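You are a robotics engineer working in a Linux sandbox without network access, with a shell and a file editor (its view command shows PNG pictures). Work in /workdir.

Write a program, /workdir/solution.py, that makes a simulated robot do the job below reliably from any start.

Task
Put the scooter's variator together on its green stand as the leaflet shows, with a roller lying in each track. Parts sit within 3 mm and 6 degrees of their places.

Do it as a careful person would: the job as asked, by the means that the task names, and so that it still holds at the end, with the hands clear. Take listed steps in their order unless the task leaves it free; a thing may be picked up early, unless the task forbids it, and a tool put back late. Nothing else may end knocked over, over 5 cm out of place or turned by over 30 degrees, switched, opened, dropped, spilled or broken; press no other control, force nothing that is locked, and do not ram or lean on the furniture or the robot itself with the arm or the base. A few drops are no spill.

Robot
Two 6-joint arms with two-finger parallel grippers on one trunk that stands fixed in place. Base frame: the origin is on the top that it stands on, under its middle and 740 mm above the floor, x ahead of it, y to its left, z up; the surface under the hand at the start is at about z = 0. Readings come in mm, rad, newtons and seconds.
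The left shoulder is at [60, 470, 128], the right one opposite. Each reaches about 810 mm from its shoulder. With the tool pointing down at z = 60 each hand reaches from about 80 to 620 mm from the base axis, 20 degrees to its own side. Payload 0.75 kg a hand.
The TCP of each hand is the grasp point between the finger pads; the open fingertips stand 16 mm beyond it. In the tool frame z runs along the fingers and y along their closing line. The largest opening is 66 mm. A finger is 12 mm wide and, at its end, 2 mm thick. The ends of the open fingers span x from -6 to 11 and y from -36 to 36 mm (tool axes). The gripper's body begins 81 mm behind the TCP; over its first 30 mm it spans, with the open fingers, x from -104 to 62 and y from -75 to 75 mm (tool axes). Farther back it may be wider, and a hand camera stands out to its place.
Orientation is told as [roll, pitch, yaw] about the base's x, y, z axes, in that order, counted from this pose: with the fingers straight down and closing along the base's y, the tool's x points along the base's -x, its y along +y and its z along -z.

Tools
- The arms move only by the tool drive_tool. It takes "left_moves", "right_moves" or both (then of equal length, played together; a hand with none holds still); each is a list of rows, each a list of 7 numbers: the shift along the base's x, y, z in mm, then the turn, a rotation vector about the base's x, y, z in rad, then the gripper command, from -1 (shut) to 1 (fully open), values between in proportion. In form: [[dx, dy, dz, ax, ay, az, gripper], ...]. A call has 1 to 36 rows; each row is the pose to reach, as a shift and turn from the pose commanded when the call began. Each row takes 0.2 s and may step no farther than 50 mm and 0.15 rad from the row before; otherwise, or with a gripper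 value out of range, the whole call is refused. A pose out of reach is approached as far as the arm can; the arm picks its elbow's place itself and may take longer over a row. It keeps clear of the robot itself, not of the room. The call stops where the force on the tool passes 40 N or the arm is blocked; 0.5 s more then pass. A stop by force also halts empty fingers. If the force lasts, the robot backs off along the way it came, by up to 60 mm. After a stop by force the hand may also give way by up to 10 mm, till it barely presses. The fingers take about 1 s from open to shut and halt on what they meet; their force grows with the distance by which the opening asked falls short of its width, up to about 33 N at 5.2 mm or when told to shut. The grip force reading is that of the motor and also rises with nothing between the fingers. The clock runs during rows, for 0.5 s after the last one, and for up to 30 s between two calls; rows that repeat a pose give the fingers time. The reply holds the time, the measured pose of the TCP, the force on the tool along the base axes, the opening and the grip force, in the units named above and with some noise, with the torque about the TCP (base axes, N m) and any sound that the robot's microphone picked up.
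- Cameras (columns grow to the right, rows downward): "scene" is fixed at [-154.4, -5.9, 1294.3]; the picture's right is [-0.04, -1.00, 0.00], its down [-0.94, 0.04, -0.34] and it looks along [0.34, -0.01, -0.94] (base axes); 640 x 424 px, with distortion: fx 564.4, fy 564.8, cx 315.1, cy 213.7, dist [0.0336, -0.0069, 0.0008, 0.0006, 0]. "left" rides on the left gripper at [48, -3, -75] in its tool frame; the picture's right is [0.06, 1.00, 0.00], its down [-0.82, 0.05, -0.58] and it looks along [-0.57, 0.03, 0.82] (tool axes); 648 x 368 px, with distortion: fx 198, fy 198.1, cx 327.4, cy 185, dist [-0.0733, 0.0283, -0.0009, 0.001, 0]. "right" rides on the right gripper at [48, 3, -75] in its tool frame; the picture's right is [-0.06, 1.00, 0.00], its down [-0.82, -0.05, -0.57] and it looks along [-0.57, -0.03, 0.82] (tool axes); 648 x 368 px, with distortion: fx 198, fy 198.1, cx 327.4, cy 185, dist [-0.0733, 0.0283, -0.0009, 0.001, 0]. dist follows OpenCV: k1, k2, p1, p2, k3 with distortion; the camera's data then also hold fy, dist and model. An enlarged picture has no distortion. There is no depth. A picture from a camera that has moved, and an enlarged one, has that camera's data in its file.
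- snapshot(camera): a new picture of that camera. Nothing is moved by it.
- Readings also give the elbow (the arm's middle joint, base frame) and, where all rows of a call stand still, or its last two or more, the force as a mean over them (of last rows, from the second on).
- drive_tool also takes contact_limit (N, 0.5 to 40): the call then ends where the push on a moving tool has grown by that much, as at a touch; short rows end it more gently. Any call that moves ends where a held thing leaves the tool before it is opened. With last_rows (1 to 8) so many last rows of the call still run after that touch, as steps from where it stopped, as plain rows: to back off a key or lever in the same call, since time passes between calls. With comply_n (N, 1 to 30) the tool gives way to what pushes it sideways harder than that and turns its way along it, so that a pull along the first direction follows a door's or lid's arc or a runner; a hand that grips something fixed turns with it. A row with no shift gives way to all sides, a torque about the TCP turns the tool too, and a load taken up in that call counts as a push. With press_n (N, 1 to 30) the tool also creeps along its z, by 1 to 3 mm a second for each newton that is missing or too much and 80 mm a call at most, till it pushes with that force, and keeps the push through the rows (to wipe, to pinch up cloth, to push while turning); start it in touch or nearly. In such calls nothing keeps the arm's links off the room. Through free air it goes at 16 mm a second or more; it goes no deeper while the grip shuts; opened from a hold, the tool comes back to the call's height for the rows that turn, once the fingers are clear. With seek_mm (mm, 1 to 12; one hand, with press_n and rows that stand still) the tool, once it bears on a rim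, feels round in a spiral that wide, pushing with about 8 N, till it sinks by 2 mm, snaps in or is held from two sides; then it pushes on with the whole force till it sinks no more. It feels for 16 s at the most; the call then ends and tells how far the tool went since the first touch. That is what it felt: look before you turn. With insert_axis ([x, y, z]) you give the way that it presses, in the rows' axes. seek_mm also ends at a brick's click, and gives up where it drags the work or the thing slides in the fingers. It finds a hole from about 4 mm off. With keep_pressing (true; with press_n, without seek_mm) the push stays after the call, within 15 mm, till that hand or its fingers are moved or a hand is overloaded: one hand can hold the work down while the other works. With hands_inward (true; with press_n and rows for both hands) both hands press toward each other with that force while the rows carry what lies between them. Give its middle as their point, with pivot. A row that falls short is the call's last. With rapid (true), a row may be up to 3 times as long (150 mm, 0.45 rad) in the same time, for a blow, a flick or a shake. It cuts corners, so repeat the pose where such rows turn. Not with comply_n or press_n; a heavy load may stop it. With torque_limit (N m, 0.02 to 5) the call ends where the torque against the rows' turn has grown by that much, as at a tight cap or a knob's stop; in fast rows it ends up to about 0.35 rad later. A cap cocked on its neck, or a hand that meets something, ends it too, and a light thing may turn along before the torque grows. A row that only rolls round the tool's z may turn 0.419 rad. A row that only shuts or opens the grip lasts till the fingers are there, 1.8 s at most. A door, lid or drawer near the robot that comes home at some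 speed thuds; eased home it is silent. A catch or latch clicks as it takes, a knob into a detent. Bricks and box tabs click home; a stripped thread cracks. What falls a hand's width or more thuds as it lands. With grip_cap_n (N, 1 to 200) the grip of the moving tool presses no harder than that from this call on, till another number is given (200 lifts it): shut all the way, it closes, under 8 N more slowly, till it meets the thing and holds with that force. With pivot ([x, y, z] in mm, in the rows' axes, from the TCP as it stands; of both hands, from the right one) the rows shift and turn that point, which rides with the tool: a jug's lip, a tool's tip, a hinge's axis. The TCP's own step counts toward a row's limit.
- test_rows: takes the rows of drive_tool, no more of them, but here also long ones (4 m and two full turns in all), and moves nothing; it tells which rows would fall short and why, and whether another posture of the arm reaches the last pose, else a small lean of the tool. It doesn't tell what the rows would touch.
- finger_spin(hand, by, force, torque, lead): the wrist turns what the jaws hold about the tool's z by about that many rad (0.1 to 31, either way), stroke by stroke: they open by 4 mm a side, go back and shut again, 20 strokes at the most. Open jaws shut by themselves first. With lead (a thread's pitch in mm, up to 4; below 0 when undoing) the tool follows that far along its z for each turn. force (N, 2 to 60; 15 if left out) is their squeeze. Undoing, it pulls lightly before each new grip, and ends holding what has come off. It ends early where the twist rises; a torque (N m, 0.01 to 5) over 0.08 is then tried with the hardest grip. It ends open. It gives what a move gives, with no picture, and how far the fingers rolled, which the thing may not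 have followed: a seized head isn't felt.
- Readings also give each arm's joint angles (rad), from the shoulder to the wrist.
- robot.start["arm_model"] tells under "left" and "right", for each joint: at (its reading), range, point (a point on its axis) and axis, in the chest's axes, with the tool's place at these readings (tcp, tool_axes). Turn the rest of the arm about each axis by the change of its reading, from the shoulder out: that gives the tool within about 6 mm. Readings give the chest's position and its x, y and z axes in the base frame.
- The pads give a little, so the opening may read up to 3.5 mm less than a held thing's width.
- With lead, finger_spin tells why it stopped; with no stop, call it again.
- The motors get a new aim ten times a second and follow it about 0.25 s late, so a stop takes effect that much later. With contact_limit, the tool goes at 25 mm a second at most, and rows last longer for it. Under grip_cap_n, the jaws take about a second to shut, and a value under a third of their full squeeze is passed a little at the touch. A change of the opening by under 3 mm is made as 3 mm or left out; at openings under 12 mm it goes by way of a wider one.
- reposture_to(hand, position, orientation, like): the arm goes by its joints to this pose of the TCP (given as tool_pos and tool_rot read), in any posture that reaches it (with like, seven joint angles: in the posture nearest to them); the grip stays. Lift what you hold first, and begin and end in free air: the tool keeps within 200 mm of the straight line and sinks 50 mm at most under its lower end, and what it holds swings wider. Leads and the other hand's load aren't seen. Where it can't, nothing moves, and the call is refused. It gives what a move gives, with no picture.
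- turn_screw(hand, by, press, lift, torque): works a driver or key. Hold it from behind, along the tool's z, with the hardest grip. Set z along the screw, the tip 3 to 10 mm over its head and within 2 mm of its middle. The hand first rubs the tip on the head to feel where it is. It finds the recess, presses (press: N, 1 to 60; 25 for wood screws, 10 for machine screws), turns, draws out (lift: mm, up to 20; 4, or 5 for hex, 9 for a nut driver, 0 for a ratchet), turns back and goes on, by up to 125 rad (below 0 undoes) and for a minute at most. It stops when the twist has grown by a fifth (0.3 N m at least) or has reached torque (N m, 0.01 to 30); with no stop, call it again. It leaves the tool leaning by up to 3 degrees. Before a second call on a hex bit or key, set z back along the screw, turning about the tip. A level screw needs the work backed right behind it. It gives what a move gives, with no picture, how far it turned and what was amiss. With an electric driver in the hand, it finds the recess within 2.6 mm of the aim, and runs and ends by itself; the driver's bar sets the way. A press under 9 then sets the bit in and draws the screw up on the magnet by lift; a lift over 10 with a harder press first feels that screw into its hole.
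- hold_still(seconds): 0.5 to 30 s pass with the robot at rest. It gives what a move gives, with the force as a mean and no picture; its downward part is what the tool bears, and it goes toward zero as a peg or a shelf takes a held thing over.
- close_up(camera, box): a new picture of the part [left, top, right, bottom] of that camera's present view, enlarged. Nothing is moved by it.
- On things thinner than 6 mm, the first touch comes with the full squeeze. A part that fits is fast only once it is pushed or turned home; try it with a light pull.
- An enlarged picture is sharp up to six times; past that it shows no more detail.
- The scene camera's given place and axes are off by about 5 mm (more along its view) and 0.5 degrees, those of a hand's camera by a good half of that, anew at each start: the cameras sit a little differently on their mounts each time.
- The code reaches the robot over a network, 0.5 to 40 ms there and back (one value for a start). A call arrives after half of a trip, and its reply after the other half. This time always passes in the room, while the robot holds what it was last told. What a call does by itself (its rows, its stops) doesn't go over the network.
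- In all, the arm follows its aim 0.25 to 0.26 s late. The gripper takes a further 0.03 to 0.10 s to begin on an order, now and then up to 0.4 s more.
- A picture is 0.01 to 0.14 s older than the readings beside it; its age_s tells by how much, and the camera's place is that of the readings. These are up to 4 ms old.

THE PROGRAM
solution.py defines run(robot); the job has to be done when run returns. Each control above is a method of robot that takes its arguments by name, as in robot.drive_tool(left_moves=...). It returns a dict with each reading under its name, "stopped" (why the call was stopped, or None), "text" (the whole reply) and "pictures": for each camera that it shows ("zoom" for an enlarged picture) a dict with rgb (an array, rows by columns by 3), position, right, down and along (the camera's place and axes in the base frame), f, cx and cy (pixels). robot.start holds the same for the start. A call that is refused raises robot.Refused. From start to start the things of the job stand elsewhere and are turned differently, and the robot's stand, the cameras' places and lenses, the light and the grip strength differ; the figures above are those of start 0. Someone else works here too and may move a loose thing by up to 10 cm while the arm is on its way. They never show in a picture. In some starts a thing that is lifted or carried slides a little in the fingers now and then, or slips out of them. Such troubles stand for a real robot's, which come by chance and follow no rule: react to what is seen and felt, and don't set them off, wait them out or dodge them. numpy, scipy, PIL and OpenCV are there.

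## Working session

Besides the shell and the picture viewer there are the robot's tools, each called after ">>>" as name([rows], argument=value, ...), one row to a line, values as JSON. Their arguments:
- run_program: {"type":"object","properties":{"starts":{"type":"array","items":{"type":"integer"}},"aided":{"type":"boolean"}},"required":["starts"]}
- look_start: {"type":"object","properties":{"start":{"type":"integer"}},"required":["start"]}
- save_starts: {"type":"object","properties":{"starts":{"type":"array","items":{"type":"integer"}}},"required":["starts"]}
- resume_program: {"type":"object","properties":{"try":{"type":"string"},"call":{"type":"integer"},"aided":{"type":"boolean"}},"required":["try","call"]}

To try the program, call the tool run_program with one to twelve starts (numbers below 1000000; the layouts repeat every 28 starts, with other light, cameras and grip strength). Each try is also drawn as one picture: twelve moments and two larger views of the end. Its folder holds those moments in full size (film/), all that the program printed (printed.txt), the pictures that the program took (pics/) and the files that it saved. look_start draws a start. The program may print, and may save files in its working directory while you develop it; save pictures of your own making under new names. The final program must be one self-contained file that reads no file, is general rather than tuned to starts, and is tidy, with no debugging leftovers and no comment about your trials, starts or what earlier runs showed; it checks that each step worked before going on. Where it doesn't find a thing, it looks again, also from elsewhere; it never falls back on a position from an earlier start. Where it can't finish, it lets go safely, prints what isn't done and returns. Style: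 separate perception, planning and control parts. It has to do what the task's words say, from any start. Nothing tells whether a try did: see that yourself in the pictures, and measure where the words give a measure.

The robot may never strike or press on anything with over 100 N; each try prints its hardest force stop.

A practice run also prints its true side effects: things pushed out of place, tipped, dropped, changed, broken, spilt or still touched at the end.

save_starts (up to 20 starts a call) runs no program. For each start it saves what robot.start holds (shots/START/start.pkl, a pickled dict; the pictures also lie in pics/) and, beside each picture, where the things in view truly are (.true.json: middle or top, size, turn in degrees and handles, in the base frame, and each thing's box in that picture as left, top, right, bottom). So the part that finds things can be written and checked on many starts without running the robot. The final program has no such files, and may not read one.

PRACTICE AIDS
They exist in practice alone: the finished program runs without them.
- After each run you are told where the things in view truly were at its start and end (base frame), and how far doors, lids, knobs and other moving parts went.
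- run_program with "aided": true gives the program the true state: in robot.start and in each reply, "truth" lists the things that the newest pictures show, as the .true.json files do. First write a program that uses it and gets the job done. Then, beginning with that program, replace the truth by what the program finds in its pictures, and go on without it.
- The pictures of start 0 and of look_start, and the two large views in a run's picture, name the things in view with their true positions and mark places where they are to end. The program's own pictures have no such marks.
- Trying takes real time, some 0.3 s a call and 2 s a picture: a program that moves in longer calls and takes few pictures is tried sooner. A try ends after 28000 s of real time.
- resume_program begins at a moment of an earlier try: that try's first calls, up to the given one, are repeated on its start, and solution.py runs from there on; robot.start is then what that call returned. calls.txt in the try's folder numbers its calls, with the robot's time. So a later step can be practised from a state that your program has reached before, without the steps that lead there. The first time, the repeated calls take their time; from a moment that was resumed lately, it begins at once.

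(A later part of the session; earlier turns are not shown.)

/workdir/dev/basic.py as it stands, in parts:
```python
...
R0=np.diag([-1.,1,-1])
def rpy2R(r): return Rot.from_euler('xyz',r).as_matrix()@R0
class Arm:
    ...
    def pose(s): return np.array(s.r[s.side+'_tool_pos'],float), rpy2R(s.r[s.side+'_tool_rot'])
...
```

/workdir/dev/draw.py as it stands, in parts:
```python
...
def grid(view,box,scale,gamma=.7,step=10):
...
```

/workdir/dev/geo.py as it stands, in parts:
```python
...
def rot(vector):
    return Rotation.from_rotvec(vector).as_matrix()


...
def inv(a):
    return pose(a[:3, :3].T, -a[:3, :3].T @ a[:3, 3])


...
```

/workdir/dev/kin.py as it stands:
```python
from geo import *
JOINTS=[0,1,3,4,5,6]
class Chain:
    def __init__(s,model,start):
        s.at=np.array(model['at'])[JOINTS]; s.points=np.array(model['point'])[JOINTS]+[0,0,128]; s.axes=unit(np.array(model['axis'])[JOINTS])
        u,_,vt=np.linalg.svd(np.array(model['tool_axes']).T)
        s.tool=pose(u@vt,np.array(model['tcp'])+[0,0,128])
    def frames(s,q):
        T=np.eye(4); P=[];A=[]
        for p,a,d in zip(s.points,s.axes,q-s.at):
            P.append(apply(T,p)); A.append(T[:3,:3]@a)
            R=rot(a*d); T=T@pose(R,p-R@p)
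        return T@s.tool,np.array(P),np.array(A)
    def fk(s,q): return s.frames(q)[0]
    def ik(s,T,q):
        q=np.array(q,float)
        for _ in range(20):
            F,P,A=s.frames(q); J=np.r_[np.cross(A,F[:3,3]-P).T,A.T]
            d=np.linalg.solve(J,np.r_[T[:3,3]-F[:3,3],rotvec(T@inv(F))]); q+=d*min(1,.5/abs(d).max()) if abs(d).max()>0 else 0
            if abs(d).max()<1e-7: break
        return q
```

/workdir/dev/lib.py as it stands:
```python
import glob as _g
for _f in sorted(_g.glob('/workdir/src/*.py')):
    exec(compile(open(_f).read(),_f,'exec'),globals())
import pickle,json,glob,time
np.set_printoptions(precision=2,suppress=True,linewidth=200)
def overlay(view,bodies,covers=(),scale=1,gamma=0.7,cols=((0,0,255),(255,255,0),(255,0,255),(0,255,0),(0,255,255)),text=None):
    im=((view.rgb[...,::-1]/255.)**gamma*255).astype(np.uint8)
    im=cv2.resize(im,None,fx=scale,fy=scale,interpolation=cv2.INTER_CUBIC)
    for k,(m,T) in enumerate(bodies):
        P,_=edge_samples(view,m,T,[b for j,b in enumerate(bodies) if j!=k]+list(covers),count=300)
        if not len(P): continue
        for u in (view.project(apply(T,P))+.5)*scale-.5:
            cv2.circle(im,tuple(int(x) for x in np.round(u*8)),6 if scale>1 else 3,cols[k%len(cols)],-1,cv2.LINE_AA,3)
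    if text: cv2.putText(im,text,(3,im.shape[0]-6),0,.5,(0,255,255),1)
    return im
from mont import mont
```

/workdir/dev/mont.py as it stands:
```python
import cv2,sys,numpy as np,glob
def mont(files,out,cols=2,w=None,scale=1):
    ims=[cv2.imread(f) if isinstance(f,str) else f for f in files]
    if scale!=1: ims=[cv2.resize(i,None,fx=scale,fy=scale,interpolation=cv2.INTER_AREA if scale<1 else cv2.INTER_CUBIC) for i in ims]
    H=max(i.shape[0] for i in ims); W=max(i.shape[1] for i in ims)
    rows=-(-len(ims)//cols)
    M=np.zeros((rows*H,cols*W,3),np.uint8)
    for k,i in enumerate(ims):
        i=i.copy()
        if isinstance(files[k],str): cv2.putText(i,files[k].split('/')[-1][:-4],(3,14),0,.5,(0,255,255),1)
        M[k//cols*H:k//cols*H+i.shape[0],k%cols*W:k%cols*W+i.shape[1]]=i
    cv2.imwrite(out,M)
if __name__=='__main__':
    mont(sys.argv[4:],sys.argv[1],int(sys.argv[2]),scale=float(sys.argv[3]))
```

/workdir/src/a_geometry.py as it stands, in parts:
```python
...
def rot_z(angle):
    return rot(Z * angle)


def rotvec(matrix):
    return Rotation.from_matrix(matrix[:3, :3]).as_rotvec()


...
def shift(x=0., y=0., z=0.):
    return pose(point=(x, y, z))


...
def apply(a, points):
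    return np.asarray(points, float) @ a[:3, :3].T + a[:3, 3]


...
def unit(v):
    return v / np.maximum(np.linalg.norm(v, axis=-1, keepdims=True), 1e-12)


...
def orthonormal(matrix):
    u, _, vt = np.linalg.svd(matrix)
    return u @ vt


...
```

```bash
cd /workdir; cat > dev/dynfit.py <<'E'
import sys; sys.path.insert(0,'/workdir/dev')
from lib import *
from kin import Chain, JOINTS
from basic import rpy2R
D=pickle.load(open('/tmp/cal.pkl','rb'))
def lever(ch,q):
    F,P,A=ch.frames(q)
    g=lambda j,p: np.cross(p-P[j],[0,0,-1])@A[j]/300
    return np.array([g(1,P[2]),g(2,P[4]),g(4,F[:3,3])])
for st,(start,res,dyn) in D.items():
  for side in ('right','left'):
    ch=Chain(start['arm_model'][side],None)
    rows=[d for d in dyn if d[0]==side]
    Q=np.array([np.array(d[3][side+'_joint angles'])[JOINTS] for d in rows])
    Qc=np.array([ch.ik(pose(d[2],d[1]),q) for d,q in zip(rows,Q)])
    Qr=np.array([ch.ik(pose(rpy2R(d[3][side+'_tool_rot']),d[3][side+'_tool_pos']),q) for d,q in zip(rows,Q)])
    Qb=np.array([ch.ik(pose(rot(rotvec(a[2]@b[2].T)*-.03)@a[2],a[1]*.97+.03*b[1]),q) for a,b,q in zip(rows[1:],rows[:-1],Q[1:])])
    E=(Qc-Q)[1:]*1000; S=np.sign(Qc[1:]-Qb); dq=np.diff(Qc,axis=0)*1000
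    L=np.array([lever(ch,q) for q in Q[1:]])
    print(st,side,'ik-read',((Qr-Q)*1000).mean(0),((Qr-Q)*1000).std(0))
    for j in range(6):
        for name,k in (('all',np.abs(dq[:,j])>40),):
            k=k&(np.sign(dq[:,j])==S[:,j])
            A=np.c_[np.ones(len(E)),S[:,j]]
            if j in(1,2,4): A=np.c_[A,L]
            if j in(1,2): A=np.c_[A,S[:,j]*(L[:,1]+(L[:,0] if j==1 else 0))]
            x=np.linalg.lstsq(A[k],E[k,j],rcond=None)[0]
            print('   j',j+1,name,k.sum(),x,'rms %.2f'%(E[k,j]-A[k]@x).std(), 'mean+ %.1f mean- %.1f'%(E[k&(S[:,j]>0),j].mean(),E[k&(S[:,j]<0),j].mean()))
E
OMP_NUM_THREADS=1 python3 dev/dynfit.py 2>&1 | sed 's/  */ /g'
```

```text
1 right ik-read [-0.1 -0.21 0.09 0.11 -0.33 -0.18] [0.67 0.89 1.1 0.82 0.96 1.12]
 j 1 all 39 [3.76 1.41] rms 7.23 mean+ 5.2 mean- 2.3
 j 2 all 38 [ 1.4 6.92 -20.75 3.51 11.69 3.91] rms 8.18 mean+ 6.8 mean- -13.8
 j 3 all 57 [ 182.84 -79.65 10.72 -190.71 -11.76 90.42] rms 11.73 mean+ 10.1 mean- -9.6
 j 4 all 36 [-2.98 -5.67] rms 14.96 mean+ -8.6 mean- 2.7
 j 5 all 55 [-256.17 1.45 -16.61 251.85 -0.2 ] rms 13.15 mean+ -13.4 mean- -21.9
 j 6 all 60 [2.66 3.55] rms 9.74 mean+ 6.2 mean- -0.9
1 left ik-read [-0.08 0.13 -0.08 -0.01 0.21 -0.12] [0.77 1.76 3.22 0.82 2.04 1.06]
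 j 1 all 40 [8.48 2.61] rms 2.96 mean+ 11.1 mean- 5.9
 j 2 all 45 [ -21.65 -128.94 118.9 -57.76 62.61 95.65] rms 48.80 mean+ 25.9 mean- -25.3
 j 3 all 65 [-680.02 258.43 -26.63 648.01 72.7 -242.28] rms 103.85 mean+ -34.1 mean- -78.1
 j 4 all 47 [-21.09 1.26] rms 7.40 mean+ -19.8 mean- -22.4
 j 5 all 67 [ 630.66 7.4 7.67 -600.34 -97.17] rms 66.23 mean+ 49.6 mean- 33.6
 j 6 all 56 [14.66 2.07] rms 15.53 mean+ 16.7 mean- 12.6
2 right ik-read [ 0.1 0.19 -0.24 0.18 0.33 0.17] [0.75 3.5 7.09 1.2 3.61 1.86]
 j 1 all 39 [45.08 13.68] rms 35.89 mean+ 58.8 mean- 31.4
 j 2 all 49 [-740.2 -103.47 146.85 715.82 443.58 92.85] rms 68.78 mean+ 63.9 mean- -21.3
 j 3 all 63 [ 1252.17 -722.09 -323.02 -1213.61 -751.57 762.51] rms 127.76 mean+ 14.6 mean- -86.4
 j 4 all 42 [-34.5 34.13] rms 82.72 mean+ -0.4 mean- -68.6
 j 5 all 59 [-1056.76 21.57 379.09 937.64 1049.37] rms 88.07 mean+ 10.1 mean- -73.3
 j 6 all 63 [657.25 13.38] rms 398.26 mean+ 670.6 mean- 643.9
2 left ik-read [ 0.07 0.48 -0.98 0.02 0.37 0.32] [0.76 1.95 3.57 0.93 2.16 1.01]
 j 1 all 44 [4.87 3.94] rms 16.64 mean+ 8.8 mean- 0.9
 j 2 all 49 [ 45.31 -37.67 57.42 -76.17 116.71 36.09] rms 50.91 mean+ 24.1 mean- -14.4
 j 3 all 70 [-393.01 442.54 -113.48 440.71 -184.71 -434.27] rms 84.44 mean+ 9.2 mean- -34.8
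 j 4 all 49 [1.57 7.28] rms 55.72 mean+ 8.9 mean- -5.7
 j 5 all 66 [-433.83 9.79 79.22 398.01 113.39] rms 60.28 mean+ 2.6 mean- -26.7
 j 6 all 55 [-65.22 38.61] rms 278.17 mean+ -26.6 mean- -103.8
5 right ik-read [-0.16 0.03 -0.05 -0.07 -0.1 -0.31] [0.67 0.85 1.26 0.9 1.17 1.01]
 j 1 all 41 [9.16 4. ] rms 9.64 mean+ 13.2 mean- 5.2
 j 2 all 44 [-85.76 4.72 -13.83 89.26 28.33 6.1 ] rms 9.45 mean+ 6.7 mean- -13.1
 j 3 all 59 [ 267.74 -272.94 -12.57 -267.25 -40.43 287.62] rms 14.45 mean+ 10.0 mean- -10.8
 j 4 all 34 [-5.76 -0.5 ] rms 15.70 mean+ -6.3 mean- -5.3
 j 5 all 57 [-126.18 4.62 23.45 101.67 33.59] rms 18.40 mean+ -12.5 mean- -24.7
 j 6 all 57 [6.95 3.93] rms 12.24 mean+ 10.9 mean- 3.0
5 left ik-read [ 0.05 0.24 -0.27 -0.09 0.13 -0.06] [0.71 1.64 3.36 0.96 1.98 1.17]
 j 1 all 45 [ 5.59 -3. ] rms 14.17 mean+ 2.6 mean- 8.6
 j 2 all 50 [ 47. -54.38 110.47 -57.4 129.08 52.13] rms 37.13 mean+ 79.3 mean- 29.7
 j 3 all 61 [-1315.28 631.68 -294.85 1367.18 128.38 -621.56] rms 64.89 mean+ -73.7 mean- -136.0
 j 4 all 49 [29.64 -2.61] rms 49.93 mean+ 27.0 mean- 32.3
 j 5 all 67 [ 44.16 11.63 197.75 -88.64 198.29] rms 61.18 mean+ 74.9 mean- 46.1
 j 6 all 58 [-134.37 -4.3 ] rms 126.03 mean+ -138.7 mean- -130.1
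```

```bash
cd /workdir; cat > /tmp/b.py <<'E'
import sys; sys.path.insert(0,'/workdir/dev')
from lib import *
from kin import Chain, JOINTS
from basic import rpy2R
D=pickle.load(open('/tmp/cal.pkl','rb'))
st=1; side='right'
start,res,dyn=D[st]
ch=Chain(start['arm_model'][side],None)
rows=[d for d in dyn if d[0]==side]
np.set_printoptions(precision=1,suppress=True,linewidth=200)
qp=None
for d in rows[:48]:
    r=d[3]; q=np.array(r[side+'_joint angles'])[JOINTS]
    qc=ch.ik(pose(d[2],d[1]),q)
    T=pose(rpy2R(r[side+'_tool_rot']),r[side+'_tool_pos'])
    print(d[1],'dp',d[1]-T[:3,3],'dw',rotvec(d[2]@T[:3,:3].T)*1000,'e',(qc-q)*1000,'dq',(np.zeros(6) if qp is None else (qc-qp)*1000).round().astype(int),'q6 %.2f'%q[5])
    qp=qc
    extra=[l for l in r['text'].split('\n') if not l.startswith(('left','right','time','chest'))]
    if extra: print(extra)
E
OMP_NUM_THREADS=1 python3 /tmp/b.py 2>&1 | sed 's/  */ /g'
```

```text
[ 320.1 -149.9 170. ] dp [-0.1 0.7 0.7] dw [ 2. -4. 4.] e [ 1.2 -1. -0.9 -0.9 -3.6 -1. ] dq [0 0 0 0 0 0] q6 0.88
[304.5 -87.1 170. ] dp [0.2 6.3 1.1] dw [ -1.2 -18.3 14.5] e [ 14.3 12.8 -21.8 -15.9 1.4 1. ] dq [ 114 133 -194 -1 43 -881] q6 -0.00
[307.3 -99.2 142.3] dp [-0.8 2.3 0.4] dw [19.1 8.8 3.2] e [ -2.6 -4.2 1.2 17.9 -13.3 -8.2] dq [ 40 -76 215 -139 -224 2213] q6 2.22
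[304.5 -87.1 134.9] dp [1.6 6.3 0.8] dw [25.4 13.8 1.3] e [ -7.5 8.9 -20.2 25.2 -7.2 -13.6] dq [ 15 96 -122 12 119 -3] q6 2.22
[304.5 -87.1 170. ] dp [0.6 4.2 8. ] dw [35.9 7.9 0.6] e [ -7.5 -7.5 -17.3 24.8 -3.6 -11.5] dq [ 0 -16 -93 2 109 -14] q6 2.21
[ 396.6 -170.3 170. ] dp [4.1 2.9 0.8] dw [ -1.7 -16.2 3.5] e [ 4.3 8.6 -17.8 -11.9 -4.4 1. ] dq [ -330 -17 20 125 -11 -2196] q6 -0.00
[ 368.7 -174.8 133.5] dp [ 1.6 4.6 -0.9] dw [ 33.1 -32.6 14.8] e [ 5. -17.9 21.9 0.5 -51.4 -11.7] dq [ 15 100 -13 44 145 -2364] q6 -2.35
[ 396.6 -170.3 135.6] dp [4.6 3.1 0. ] dw [ 37.5 -30.3 -8. ] e [ -5.4 -14.5 19.5 8.8 -52.5 -0.8] dq [-40 43 -84 13 -15 11] q6 -2.35
[ 396.6 -170.3 170. ] dp [3.4 2.2 4.7] dw [ 38.2 -33.4 -7.3] e [ -5.4 -26. 19. 7.5 -44.6 -0.5] dq [ 0 -10 -100 1 109 6] q6 -2.35
[348.4 -49.6 170. ] dp [1.4 4.8 1.6] dw [ -0.8 -22.5 -5.3] e [ 11.4 10. -23.2 -18.9 0.6 16. ] dq [ 268 107 -189 -58 -93 2346] q6 -0.02
[341.7 -37.6 140. ] dp [-1.2 2.2 7.3] dw [40.2 1.9 -3. ] e [ -4.5 -24.6 16.5 22.7 -27. -2.1] dq [ 24 -36 162 0 -199 2668] q6 2.67
[348.4 -49.6 126.3] dp [ 2.1 0.4 10.2] dw [46.8 -2.4 0.6] e [-12.7 -29.4 17.1 25. -28. -17.8] dq [-34 -19 78 27 -57 -62] q6 2.62
[348.4 -49.6 170. ] dp [ 3.4 1.9 14.3] dw [ 58.2 -10.4 0.3] e [-12.7 -31.2 4.6 24.5 -27.8 -14. ] dq [ 0 -9 -131 0 140 4] q6 2.62
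[166.7 -93. 170. ] dp [-1.7 0.5 3. ] dw [ 9. -19.3 12.1] e [ 11.8 -10.6 4.8 -15.9 -6.8 1.9] dq [ 336 -377 562 -26 -114 -2610] q6 -0.00
[159.2 -98.8 201.3] dp [0.1 1.8 3. ] dw [21.2 10.2 -2.7] e [ -6.9 -8.1 -2.9 13.2 -13.5 -3.4] dq [ 140 -159 122 -254 -137 1789] q6 1.79
[166.7 -93. 172.7] dp [ 1.9 2.1 -4.9] dw [-3.2 12.2 -3.2] e [-10.8 15.1 -3.9 11.9 -8.7 -6.2] dq [ -4 77 2 -29 -13 23] q6 1.82
[166.7 -93. 170. ] dp [ 1.7 1.4 -6.2] dw [-5.6 10.9 -4.7] e [ -8.8 13. 1. 11.1 -10. -5.6] dq [ 0 2 7 -1 -8 3] q6 1.82
[ 329.4 -258.8 170. ] dp [ 5.4 3.4 -1.4] dw [ -8.3 -15.4 7. ] e [ 8.8 17.1 -13.9 -15.9 -9.9 3.9] dq [ -766 -80 67 284 119 -1814] q6 -0.01
[ 317.7 -265.7 138.8] dp [ 2. 0.3 -1.7] dw [ -2.3 -34.8 -3.5] e [ 10.4 -10. 17.8 -24.2 -38.5 19.7] dq [ -40 -121 254 86 -301 -819] q6 -0.84
[ 329.4 -258.8 137.5] dp [ 5.9 3.6 -0.5] dw [ -1.4 -34.8 -2. ] e [ 12.6 5. -2.3 -22. -33.9 16.6] dq [-40 39 -31 72 -13 -55] q6 -0.89
[ 329.4 -258.8 170. ] dp [5.8 2. 5.6] dw [ 2. -45.3 -11.1] e [ 10.6 -9.9 -5.6 -26.5 -27.1 23.6] dq [ 0 -31 -80 -8 110 19] q6 -0.88
[ 373.5 -252.5 170. ] dp [4. 4.9 0.3] dw [-13.2 -17.8 -4.4] e [ 14.4 14.1 -20.6 -20.9 -2.1 21.9] dq [ 22 239 -297 -149 233 855] q6 -0.02
[ 374.3 -272.1 166.1] dp [ 1. -0.3 -0.7] dw [ 8.7 -37.5 -3.2] e [ 1.9 -19. 26.8 -0.2 -44.6 -12.8] dq [ -210 -155 247 346 -266 -1811] q6 -1.80
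[ 373.5 -252.5 157.6] dp [ 3.8 4.4 -0.5] dw [ 6. -35.7 -7.7] e [ 11.8 -4.6 9.9 -7. -45.4 7.1] dq [ 51 54 -38 -6 8 96] q6 -1.72
[ 373.5 -252.5 170. ] dp [3.5 3.7 3.5] dw [ 9.2 -45.9 -8.1] e [ 11.8 -15.1 8.6 -7.9 -43.9 7.8] dq [ 0 -11 -30 -6 39 15] q6 -1.71
[290. -29.3 170. ] dp [1.5 5.7 3.2] dw [ -0.7 -23.2 -10.1] e [ 10.7 15.7 -39.3 -20.9 10.9 22. ] dq [ 643 527 -795 -334 420 1700] q6 -0.02
[301.6 -29.6 85.4] dp [4. 3.4 0.6] dw [ 31.2 6. -18. ] e [-12.2 1.9 -15. 21.7 -13.9 8.5] dq [ 41 326 -257 -161 235 2644] q6 2.63
[290. -29.3 74.5] dp [ 1.5 2.8 10.5] dw [45.5 -3.7 -4.2] e [ -6. -31.3 12.3 13.4 -24.7 2.1] dq [ 53 -103 224 -75 -195 96] q6 2.74
[290. -29.3 170. ] dp [1.6 1.4 3.8] dw [36.4 3.7 3.3] e [ -6. -24.1 24.6 17.9 -32.7 0.4] dq [ 0 -3 -315 -18 308 -79] q6 2.66
[ 341.7 -154.5 170. ] dp [ 0.9 -1. 4.7] dw [ 2.4 -18.3 1.9] e [ 1.7 -13. 1.6 -13.9 -3.2 2. ] dq [ -342 -499 777 254 -500 -2661] q6 -0.00
[ 355.2 -149. 155. ] dp [-1.3 2.6 4.4] dw [ 2.7 -30.9 13.3] e [ 16.5 -14.6 7.7 -22.7 -15.2 6.8] dq [ 21 -12 72 -81 -155 -93] q6 -0.10
[ 341.7 -154.5 157.2] dp [ 1.2 -1.5 3.7] dw [ -2.1 -22.7 -2.8] e [ 3.8 -12.9 5.4 -20.4 -6.6 10.6] dq [-14 -19 16 65 42 -75] q6 -0.18
[ 341.7 -154.5 170. ] dp [4.5 1.9 9.9] dw [ 12.1 -36. -2.8] e [ 3.8 -12.8 -15.3 -20.3 -5.1 9.9] dq [ 0 -7 -34 0 40 -1] q6 -0.18
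[ 309.5 -111.4 170. ] dp [2.3 5.6 1.1] dw [ 2.2 -16.1 -7.1] e [ 7.7 12. -21.7 -11.9 -2. 16. ] dq [ 114 86 -123 15 94 169] q6 -0.02
[ 273.1 -117.1 146.7] dp [ 2.8 3.8 -0.7] dw [ 32. 7.9 -10. ] e [-11.3 -0.1 -3.5 21.9 -21.2 0.1] dq [ 138 141 -97 -153 267 2725] q6 2.72
[ 309.5 -111.4 141. ] dp [ 2.9 4.1 -0.4] dw [36. 8.3 -2.3] e [-11.2 1.5 -6.8 23.5 -19.2 -9. ] dq [ -77 83 -120 18 19 -99] q6 2.63
[ 309.5 -111.4 170. ] dp [2.9 2.9 4. ] dw [38.8 3.5 -4.6] e [-11.2 -7. -9.6 20.6 -15.9 -5.9] dq [ 0 -7 -85 -3 91 -13] q6 2.62
[234.2 -51.1 170. ] dp [-0.1 4.6 4.6] dw [ 12.8 -18.5 14.8] e [ 8.6 -1.3 -14.7 -11.9 -3.7 -4. ] dq [ 153 -156 213 139 -348 -2613] q6 0.00
[247.2 -62.8 162.4] dp [-0.8 3.2 3.1] dw [31.9 9. 0.7] e [ -4.2 -9.7 2.7 19.4 -21. -4.8] dq [ 11 -69 134 -110 -139 2406] q6 2.41
[234.2 -51.1 143. ] dp [ 0.2 2.5 -4.7] dw [16.8 17.9 -0.6] e [ -9.2 4.2 8.2 21.7 -24.5 -8.2] dq [ 46 42 5 -24 -27 22] q6 2.44
[234.2 -51.1 170. ] dp [0.4 4.2 4.9] dw [37.2 13.4 9.2] e [ -9.2 -9.2 -2.7 23.9 -20.9 -17.5] dq [ 0 -13 -71 2 84 -11] q6 2.43
[284.2 -83.8 170. ] dp [4.1 3.1 0.6] dw [ 0. -19.7 6.9] e [ 2.7 10.1 -17.2 -16.9 -4.6 -1. ] dq [ -189 15 -29 131 69 -2417] q6 0.00
[290.5 -92.4 157.1] dp [1.5 4.9 0.6] dw [32.1 10.3 -0.2] e [ -7. -0. -5.6 22.1 -20.8 -6.9] dq [ 49 -22 85 -160 -76 2535] q6 2.54
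[284.2 -83.8 147.3] dp [3.2 4.1 0.8] dw [36.2 7. -8.4] e [-11.9 -3.6 -0.5 22. -25.8 -4.4] dq [ -5 35 -25 60 9 12] q6 2.55
[284.2 -83.8 170. ] dp [3. 3.8 6.2] dw [43.8 2.8 -1. ] e [-11.9 -13.6 -4.8 22.9 -21.8 -11.6] dq [ 0 -10 -61 1 71 -7] q6 2.55
[ 411. -302.4 170. ] dp [6.1 1.4 0.3] dw [-11. -14.1 7.5] e [ 3.3 14.3 -20.2 -15.9 -2.8 -1.1] dq [ -644 -198 276 99 -83 -2540] q6 0.00
[ 412.8 -311.4 78.4] dp [ 2. -0.2 -6. ] dw [ 7.9 -26.2 -9.4] e [ -1.2 -0.8 25.8 11.3 -52.9 -11.4] dq [ -144 10 339 295 -468 -2183] q6 -2.17
[ 411. -302.4 78.4] dp [ 1.7 0.9 -5.4] dw [ 13.3 -29. -4.4] e [ -1.7 -1.7 27.4 20.9 -54.6 -23.4] dq [ 0 -1 13 66 -18 -75] q6 -2.24
```

```bash
cd /workdir; cat > dev/dynfit.py <<'E'
import sys; sys.path.insert(0,'/workdir/dev')
from lib import *
from kin import Chain, JOINTS
from basic import rpy2R,R0
from scipy.optimize import least_squares
D=pickle.load(open('/tmp/cal.pkl','rb'))
np.set_printoptions(precision=1,suppress=True,linewidth=200)
for st,side in ((1,'right'),(5,'right')):
    start,res,dyn=D[st]
    ch=Chain(start['arm_model'][side],None)
    rows=[d for d in dyn if d[0]==side]
    Q=np.array([np.array(d[3][side+'_joint angles'])[JOINTS] for d in rows])
    Ro=rpy2R(start[side+'_tool_rot']).T@R0
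    print(start[side+'_tool_pos'],start[side+'_tool_rot'])
    rows=[(d[0],d[1],d[2]@Ro,d[3]) for d in rows]
    Qc=np.array([ch.ik(pose(d[2],d[1]),q) for d,q in zip(rows,Q)])
    Qb=np.array([ch.ik(pose(rot(rotvec(a[2]@b[2].T)*-.03)@a[2],a[1]*.97+.03*b[1]),q) for a,b,q in zip(rows[1:],rows[:-1],Q[1:])])
    E=(Qc-Q)[1:]*1000; S=np.sign(Qc[1:]-Qb); dq=np.diff(Qc,axis=0)*1000
    Ji=[]
    for q in Q[1:]:
        F,P,A=ch.frames(q); Ji.append(np.linalg.inv(np.r_[np.cross(A,F[:3,3]-P).T,A.T])[:,:3]*1000)
    Ji=np.array(Ji)
    K=(np.abs(dq)>30)&(np.sign(dq)==S)
    def f(x): return (E+Ji@x[:3]-x[3:9]-S*x[9:15])
    s=least_squares(lambda x:np.r_[(f(x)*K).ravel(),x[:3]*.3],np.zeros(15),loss='soft_l1',f_scale=2)
    print(s.x[:3],s.x[3:9],s.x[9:15],[f(s.x)[K[:,j],j].std().round(1) for j in range(6)])
    pickle.dump((E+Ji@s.x[:3],S,dq,Q[1:],K),open(f'/tmp/e{st}.pkl','wb'))
import matplotlib; matplotlib.use('Agg'); import matplotlib.pyplot as plt
fig,ax=plt.subplots(2,6,figsize=(18,7))
for i,st in enumerate((1,5)):
    E,S,dq,Q,K=pickle.load(open(f'/tmp/e{st}.pkl','rb'))
    for j in range(6):
        ax[i,j].scatter(np.arcsinh(dq[:,j]/20),E[:,j],c=np.arange(1,len(E)+1)%4,cmap='jet',s=14); ax[i,j].grid()
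plt.tight_layout(); plt.savefig('/tmp/a.png',dpi=80)
E
OMP_NUM_THREADS=1 python3 dev/dynfit.py 2>&1 | sed 's/  */ /g'
```

```text
[320.1, -149.9, 275.8] [-0.014, 0.012, 0.007]
[-0.2 -1.1 8.7] [ -1.4 -14. -12.6 -0.7 4.2 5.2] [ 4.1 9.4 10.7 1.8 3. 7.4] [np.float64(2.0), np.float64(4.1), np.float64(4.5), np.float64(3.7), np.float64(3.7), np.float64(3.3)]
[269.2, -103.5, 276.9] [-0.018, 0.012, 0.009]
[-0.4 -1.9 11.2] [ 0.4 -18.7 -16.1 -1.3 9.7 8.5] [ 5. 8.5 11.1 2.8 2.8 6.9] [np.float64(2.6), np.float64(5.2), np.float64(5.9), np.float64(3.0), np.float64(4.8), np.float64(3.9)]
Traceback (most recent call last):
 File "/workdir/dev/dynfit.py", line 28, in <module>
 import matplotlib; matplotlib.use('Agg'); import matplotlib.pyplot as plt
 ^^^^^^^^^^^^^^^^^
ModuleNotFoundError: No module named 'matplotlib'
```

```bash
cd /workdir; cat > src/e_chain.py <<'E'
# ----------------------------------------------------------------------------------------------
# Kinematics
# ----------------------------------------------------------------------------------------------

JOINTS = [0, 1, 3, 4, 5, 6]
DOWN = np.diag([-1., 1., -1.])


def read_pose(reply, side):
    matrix = Rotation.from_euler('xyz', reply[side + '_tool_rot']).as_matrix() @ DOWN
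    return pose(matrix, reply[side + '_tool_pos'])


class Chain:
    """One arm's six joints, from the robot's own model of them."""

    def __init__(self, start, side):
        model = start['arm_model'][side]
        chest = shift(*start['chest position'])
        self.side = side
        self.at, self.limits = np.array(model['at'])[JOINTS], np.array(model['range'])[JOINTS]
        self.points, self.axes = apply(chest, model['point'])[JOINTS], unit(np.array(model['axis'])[JOINTS])
        self.tool = chest @ pose(orthonormal(np.transpose(model['tool_axes'])), model['tcp'])
        self.crosses = np.array([np.cross(np.eye(3), axis) for axis in self.axes])

    def frames(self, q):
        """The tool's pose, and a point on each joint's axis with that axis."""
        angles = (q - self.at)[:, None, None]
        turns = np.eye(3) + np.sin(angles) * self.crosses + (1 - np.cos(angles)) * self.crosses @ self.crosses
        matrix, origin, points, axes = np.eye(3), np.zeros(3), np.empty((6, 3)), np.empty((6, 3))
        for j, turn in enumerate(turns):
            points[j], axes[j] = matrix @ self.points[j] + origin, matrix @ self.axes[j]
            matrix = matrix @ turn
            origin = points[j] - matrix @ self.points[j]
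        return pose(matrix, origin) @ self.tool, points, axes

    def forward(self, q):
        return self.frames(q)[0]

    def jacobian(self, q, offset=np.eye(4)):
        """The pose `offset` on the tool, and how it turns (first three rows) and shifts with each joint."""
        tool, points, axes = self.frames(q)
        place = tool @ offset
        return place, np.r_[axes.T, np.cross(axes, place[:3, 3] - points).T]

    def solve(self, goal, q):
        """The joints for a tool pose, in the posture of q; None where there are none."""
        for _ in range(30):
            place, jacobian = self.jacobian(q)
            step = np.linalg.solve(jacobian, np.r_[rotvec(goal @ inv(place)), goal[:3, 3] - place[:3, 3]])
            size = np.abs(step).max()
            q = q + step * min(1, 0.5 / max(size, 1e-9))
            if size < 1e-4:
                return q
        return None

    def joints_of(self, reply):
        """The joint readings, sharpened by the finer reading of the tool's place."""
        q = np.array(reply[self.side + '_joint angles'])[JOINTS]
        read, (place, jacobian) = read_pose(reply, self.side), self.jacobian(q)
        weighted = jacobian.T * np.repeat([1 / 0.0007 ** 2, 1 / 0.12 ** 2], 3)
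        error = np.r_[rotvec(read @ inv(place)), read[:3, 3] - place[:3, 3]]
        return q + np.linalg.solve(weighted @ jacobian + np.eye(6) / 0.0006 ** 2, weighted @ error)
E
cat > solution.py <<'E'
import sys; sys.path.insert(0,'/workdir/dev')
from lib import *
def run(robot):
    t0=time.time(); side='right'
    ch=Chain(robot.start,side); rng=np.random.default_rng(int(abs(robot.start['left_tool_pos'][0]*10)))
    q=ch.joints_of(robot.start); log=[]
    def sync(T,q):
        rpy=Rotation.from_matrix(T[:3,:3]@DOWN).as_euler('xyz')
        r=robot.reposture_to(hand=side,position=T[:3,3].tolist(),orientation=rpy.tolist())
        qc=ch.solve(T,q); log.append(('sync',[qc],ch.joints_of(r),r)); print(r['text'][-300:]); return qc
    def send(qs,qc,tag,**kw):
        T0=ch.forward(qc); rows=[]
        for x in qs:
            T=ch.forward(x); rows.append([*(T[:3,3]-T0[:3,3]),*rotvec(T@inv(T0)),1.])
        r=robot.drive_tool(right_moves=rows,**kw); log.append((tag,qs,ch.joints_of(r),r))
        if r['stopped']: print(tag,r['stopped'])
        return qs[-1]
    def goto(qn,qc,tag,hold=0,n=None):
        A,B=ch.forward(qc),ch.forward(qn)
        n=n or int(max(1,np.ceil(np.linalg.norm(A[:3,3]-B[:3,3])/40),np.ceil(np.abs(qn-qc).sum()/.14)))
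        return send([qc+(qn-qc)*k/n for k in range(1,n+1)]+[qn]*hold,qc,tag)
    robot.drive_tool(left_moves=[[0,30*k,0,0,0,0,1] for k in range(1,6)])
    qc=sync(pose(DOWN,[300,-140,200]),q)
    for k in range(14):
        while True:
            p=np.array([rng.uniform(150,450),rng.uniform(-380,50),rng.uniform(150,190)])
            if 250<np.hypot(p[0]-60,p[1]+470)<540 and np.hypot(*p[:2])>230: break
        az=np.arctan2(p[1]+470,p[0]-60)
        q0=ch.solve(pose(rot_z(az+rng.uniform(-1.5,1.5))@DOWN,p),qc)
        qc=goto(q0,qc,'big')
        for i in range(7):
            size=rng.choice([.02,.04,.07],6)*rng.choice([-1,1],6)*[1,.7,.7,1,1,1]
            qc=goto(q0+size*rng.uniform(.5,1,6),qc,'mid',hold=0)
            if i==3: qc=goto(qc,qc,'hold')
    # single-joint staircases
    q0=ch.solve(pose(DOWN,[320,-130,160]),qc); qc=goto(q0,qc,'big')
    for sg in (1,-1,1):
        for i in range(20): qc=goto(qc+sg*np.array([.0015,.0025,-.0025,.0008,.001,.0015]),qc,'stair')
    qc=sync(pose(DOWN,[300,-200,200]),qc)
    for i in range(6): qc=goto(qc+rng.choice([-.04,.04],6),qc,'mid')
    pickle.dump((robot.start,log),open('log.pkl','wb')); print(time.time()-t0)
E
```

```text
(no output)
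```

>>> run_program(starts=[1,2,3])

```text
start 1: the program ran to its end; ended at 222 s after 196 calls; force stops 0; side effects: none; picture: runs/008_start1/film.png
truly, at the start (base frame, mm): pulley boss middle [136.0, -41.0, 19.0], turned -134.0 degrees; roller weight middle [308.0, -76.0, 18.0], turned -45.0 degrees; roller weight middle [122.0, 36.0, 9.0], turned -18.0 degrees; roller weight middle [331.0, 91.0, 18.0], turned 0.0 degrees; roller weight middle [102.0, -85.0, 9.0], turned -157.0 degrees; roller weight middle [51.0, -103.0, 9.0], turned -172.0 degrees; roller weight middle [290.0, 68.0, 18.0], turned -34.0 degrees; slide piece middle [342.0, -4.0, 17.0], turned 112.0 degrees; slide piece middle [426.0, 105.0, 17.0], turned -126.0 degrees; slide piece middle [458.0, 44.0, 17.0], turned -104.0 degrees; ramp plate middle [310.0, -395.0, 23.0], turned -90.0 degrees; thrust collar middle [464.0, -75.0, 13.0], turned 69.0 degrees; variator pulley middle [325.0, -180.0, 47.0], turned -90.0 degrees; variator job board middle [340.0, -180.0, 15.0], turned -90.0 degrees; leaflet middle [603.0, -186.0, 133.0], turned -91.0 degrees
truly, at the end (base frame, mm): pulley boss middle [136.0, -41.0, 19.0], turned -134.0 degrees; roller weight middle [308.0, -76.0, 18.0], turned -45.0 degrees; roller weight middle [122.0, 36.0, 9.0], turned -18.0 degrees; roller weight middle [331.0, 91.0, 18.0], turned 0.0 degrees; roller weight middle [102.0, -85.0, 9.0], turned -157.0 degrees; roller weight middle [51.0, -103.0, 9.0], turned -172.0 degrees; roller weight middle [290.0, 68.0, 18.0], turned -34.0 degrees; slide piece middle [342.0, -4.0, 17.0], turned 112.0 degrees; slide piece middle [426.0, 105.0, 17.0], turned -126.0 degrees; slide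 piece middle [458.0, 44.0, 17.0], turned -104.0 degrees; ramp plate middle [310.0, -395.0, 23.0], turned -90.0 degrees; thrust collar middle [464.0, -75.0, 13.0], turned 69.0 degrees; variator pulley middle [325.0, -180.0, 47.0], turned -90.0 degrees; variator job board middle [340.0, -180.0, 15.0], turned -90.0 degrees; leaflet middle [603.0, -186.0, 133.0], turned -91.0 degrees
ht_force: [7.9, 8.3, 2.1]
right_moment: [0.03, 0.1, 0.08]
right_width: 66.0
right_gripper_force: 0.1
right_joint angles: [0.939, 0.194, 0.0, 1.45, 0.0, 1.525, 0.935]
right_elbow: [129.0, -376.0, 411.0]
chest position: [0.0, -0.1, 127.9]
chest axes: [[1.0, 0.0, 0.0], [0.0, 1.0, 0.0], [0.0, 0.0, 1.0]]
rce: [5.4, 7.0, 2.7]
right_moment: [0.11, 0.01, -0.11]
right_width: 66.0
right_gripper_force: 0.1
right_joint angles: [0.845, 0.037, 0.0, 1.649, 0.007, 1.482, 0.846]
right_elbow: [107.1, -416.9, 426.0]
chest position: [0.0, -0.1, 127.9]
chest axes: [[1.0, 0.0, 0.0], [0.0, 1.0, 0.0], [0.0, 0.0, 1.0]]
120.87029504776001

start 2: the program ran to its end; ended at 219 s after 196 calls; force stops 0; side effects: none; picture: runs/008_start2/film.png
truly, at the start (base frame, mm): pulley boss middle [247.0, -225.0, 28.0], turned 72.0 degrees; roller weight middle [71.0, 18.0, 9.0], turned 20.0 degrees; roller weight middle [105.0, -125.0, 9.0], turned 68.0 degrees; roller weight middle [225.0, 183.0, 18.0], turned -136.0 degrees; roller weight middle [106.0, 147.0, 9.0], turned 124.0 degrees; roller weight middle [84.0, -68.0, 9.0], turned 67.0 degrees; roller weight middle [188.0, 205.0, 18.0], turned 95.0 degrees; slide piece middle [293.0, 40.0, 17.0], turned 75.0 degrees; slide piece middle [319.0, 135.0, 17.0], turned 61.0 degrees; slide piece middle [413.0, 98.0, 17.0], turned 121.0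 degrees; ramp plate middle [260.0, -295.0, 23.0], turned -90.0 degrees; thrust collar middle [385.0, 39.0, 13.0], turned -3.0 degrees; variator pulley middle [275.0, -80.0, 47.0], turned -90.0 degrees; variator job board middle [290.0, -80.0, 15.0], turned -90.0 degrees; leaflet middle [566.0, -54.0, 133.0], turned -91.0 degrees
truly, at the end (base frame, mm): pulley boss middle [247.0, -225.0, 28.0], turned 72.0 degrees; roller weight middle [71.0, 18.0, 9.0], turned 20.0 degrees; roller weight middle [105.0, -125.0, 9.0], turned 68.0 degrees; roller weight middle [225.0, 183.0, 18.0], turned -136.0 degrees; roller weight middle [106.0, 147.0, 9.0], turned 124.0 degrees; roller weight middle [84.0, -68.0, 9.0], turned 67.0 degrees; roller weight middle [188.0, 205.0, 18.0], turned 95.0 degrees; slide piece middle [293.0, 40.0, 17.0], turned 75.0 degrees; slide piece middle [319.0, 135.0, 17.0], turned 61.0 degrees; slide piece middle [413.0, 98.0, 17.0], turned 121.0 degrees; ramp plate middle [260.0, -295.0, 23.0], turned -90.0 degrees; thrust collar middle [385.0, 39.0, 13.0], turned -3.0 degrees; variator pulley middle [275.0, -80.0, 47.0], turned -90.0 degrees; variator job board middle [290.0, -80.0, 15.0], turned -90.0 degrees; leaflet middle [566.0, -54.0, 133.0], turned -91.0 degrees; yellow cloth middle [254.0, -577.0, 20.0], its own corners [[322.0, -480.0, 1.0], [249.0, -541.0, 1.0], [116.0, -579.0, 1.0], [356.0, -653.0, 1.0]], 32% lying open
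rce: [6.1, 9.5, 1.6]
right_moment: [-0.09, -0.01, -0.09]
right_width: 66.0
right_gripper_force: 0.0
right_joint angles: [0.946, 0.194, 0.0, 1.452, 0.0, 1.524, 0.944]
right_elbow: [127.9, -376.1, 410.8]
chest position: [-0.2, 0.1, 127.8]
chest axes: [[1.0, 0.0, 0.0], [0.0, 1.0, 0.0], [0.0, 0.0, 1.0]]
rce: [5.3, 6.8, 2.2]
right_moment: [0.09, -0.03, -0.09]
right_width: 66.0
right_gripper_force: 0.1
right_joint angles: [0.846, 0.038, 0.0, 1.649, 0.003, 1.48, 0.845]
right_elbow: [107.0, -417.0, 426.1]
chest position: [-0.2, 0.1, 127.8]
chest axes: [[1.0, 0.0, 0.0], [0.0, 1.0, 0.0], [0.0, 0.0, 1.0]]
122.19220423698425

start 3: the program ran to its end; ended at 222 s after 196 calls; force stops 0; side effects: none; picture: runs/008_start3/film.png
truly, at the start (base frame, mm): pulley boss middle [149.0, -111.0, 19.0], turned -71.0 degrees; roller weight middle [282.0, -313.0, 18.0], turned 131.0 degrees; roller weight middle [190.0, -1.0, 9.0], turned -121.0 degrees; roller weight middle [284.0, 82.0, 18.0], turned -153.0 degrees; roller weight middle [226.0, -121.0, 18.0], turned -137.0 degrees; roller weight middle [223.0, -228.0, 18.0], turned 148.0 degrees; roller weight middle [207.0, 85.0, 18.0], turned -60.0 degrees; slide piece middle [440.0, -68.0, 17.0], turned -167.0 degrees; slide piece middle [455.0, 84.0, 17.0], turned 25.0 degrees; slide piece middle [362.0, 99.0, 17.0], turned 42.0 degrees; ramp plate middle [310.0, -395.0, 23.0], turned -90.0 degrees; thrust collar middle [445.0, -103.0, 13.0], turned -6.0 degrees; variator pulley middle [325.0, -180.0, 47.0], turned -90.0 degrees; variator job board middle [340.0, -180.0, 15.0], turned -90.0 degrees; leaflet middle [619.0, -142.0, 133.0], turned -88.0 degrees
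truly, at the end (base frame, mm): pulley boss middle [149.0, -111.0, 19.0], turned -71.0 degrees; roller weight middle [282.0, -313.0, 18.0], turned 131.0 degrees; roller weight middle [190.0, -1.0, 9.0], turned -121.0 degrees; roller weight middle [284.0, 82.0, 18.0], turned -153.0 degrees; roller weight middle [226.0, -121.0, 18.0], turned -137.0 degrees; roller weight middle [223.0, -228.0, 18.0], turned 148.0 degrees; roller weight middle [207.0, 85.0, 18.0], turned -60.0 degrees; slide piece middle [440.0, -68.0, 17.0], turned -167.0 degrees; slide piece middle [455.0, 84.0, 17.0], turned 25.0 degrees; slide piece middle [362.0, 99.0, 17.0], turned 42.0 degrees; ramp plate middle [310.0, -395.0, 23.0], turned -90.0 degrees; thrust collar middle [445.0, -103.0, 13.0], turned -6.0 degrees; variator pulley middle [325.0, -180.0, 47.0], turned -90.0 degrees; variator job board middle [340.0, -180.0, 15.0], turned -90.0 degrees; leaflet middle [619.0, -142.0, 133.0], turned -88.0 degrees
orce: [6.5, 8.3, 1.9]
right_moment: [-0.04, 0.09, 0.13]
right_width: 66.0
right_gripper_force: 0.1
right_joint angles: [0.937, 0.194, 0.0, 1.452, 0.0, 1.525, 0.937]
right_elbow: [129.2, -375.9, 411.0]
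chest position: [-0.1, -0.0, 128.0]
chest axes: [[1.0, 0.0, 0.0], [0.0, 1.0, 0.0], [0.0, 0.0, 1.0]]
ce: [4.5, 7.2, 2.0]
right_moment: [0.11, -0.07, -0.09]
right_width: 66.0
right_gripper_force: 0.0
right_joint angles: [0.846, 0.037, 0.0, 1.649, 0.005, 1.48, 0.846]
right_elbow: [106.9, -417.0, 426.0]
chest position: [-0.1, -0.0, 128.0]
chest axes: [[1.0, 0.0, 0.0], [0.0, 1.0, 0.0], [0.0, 0.0, 1.0]]
124.69435977935791
```

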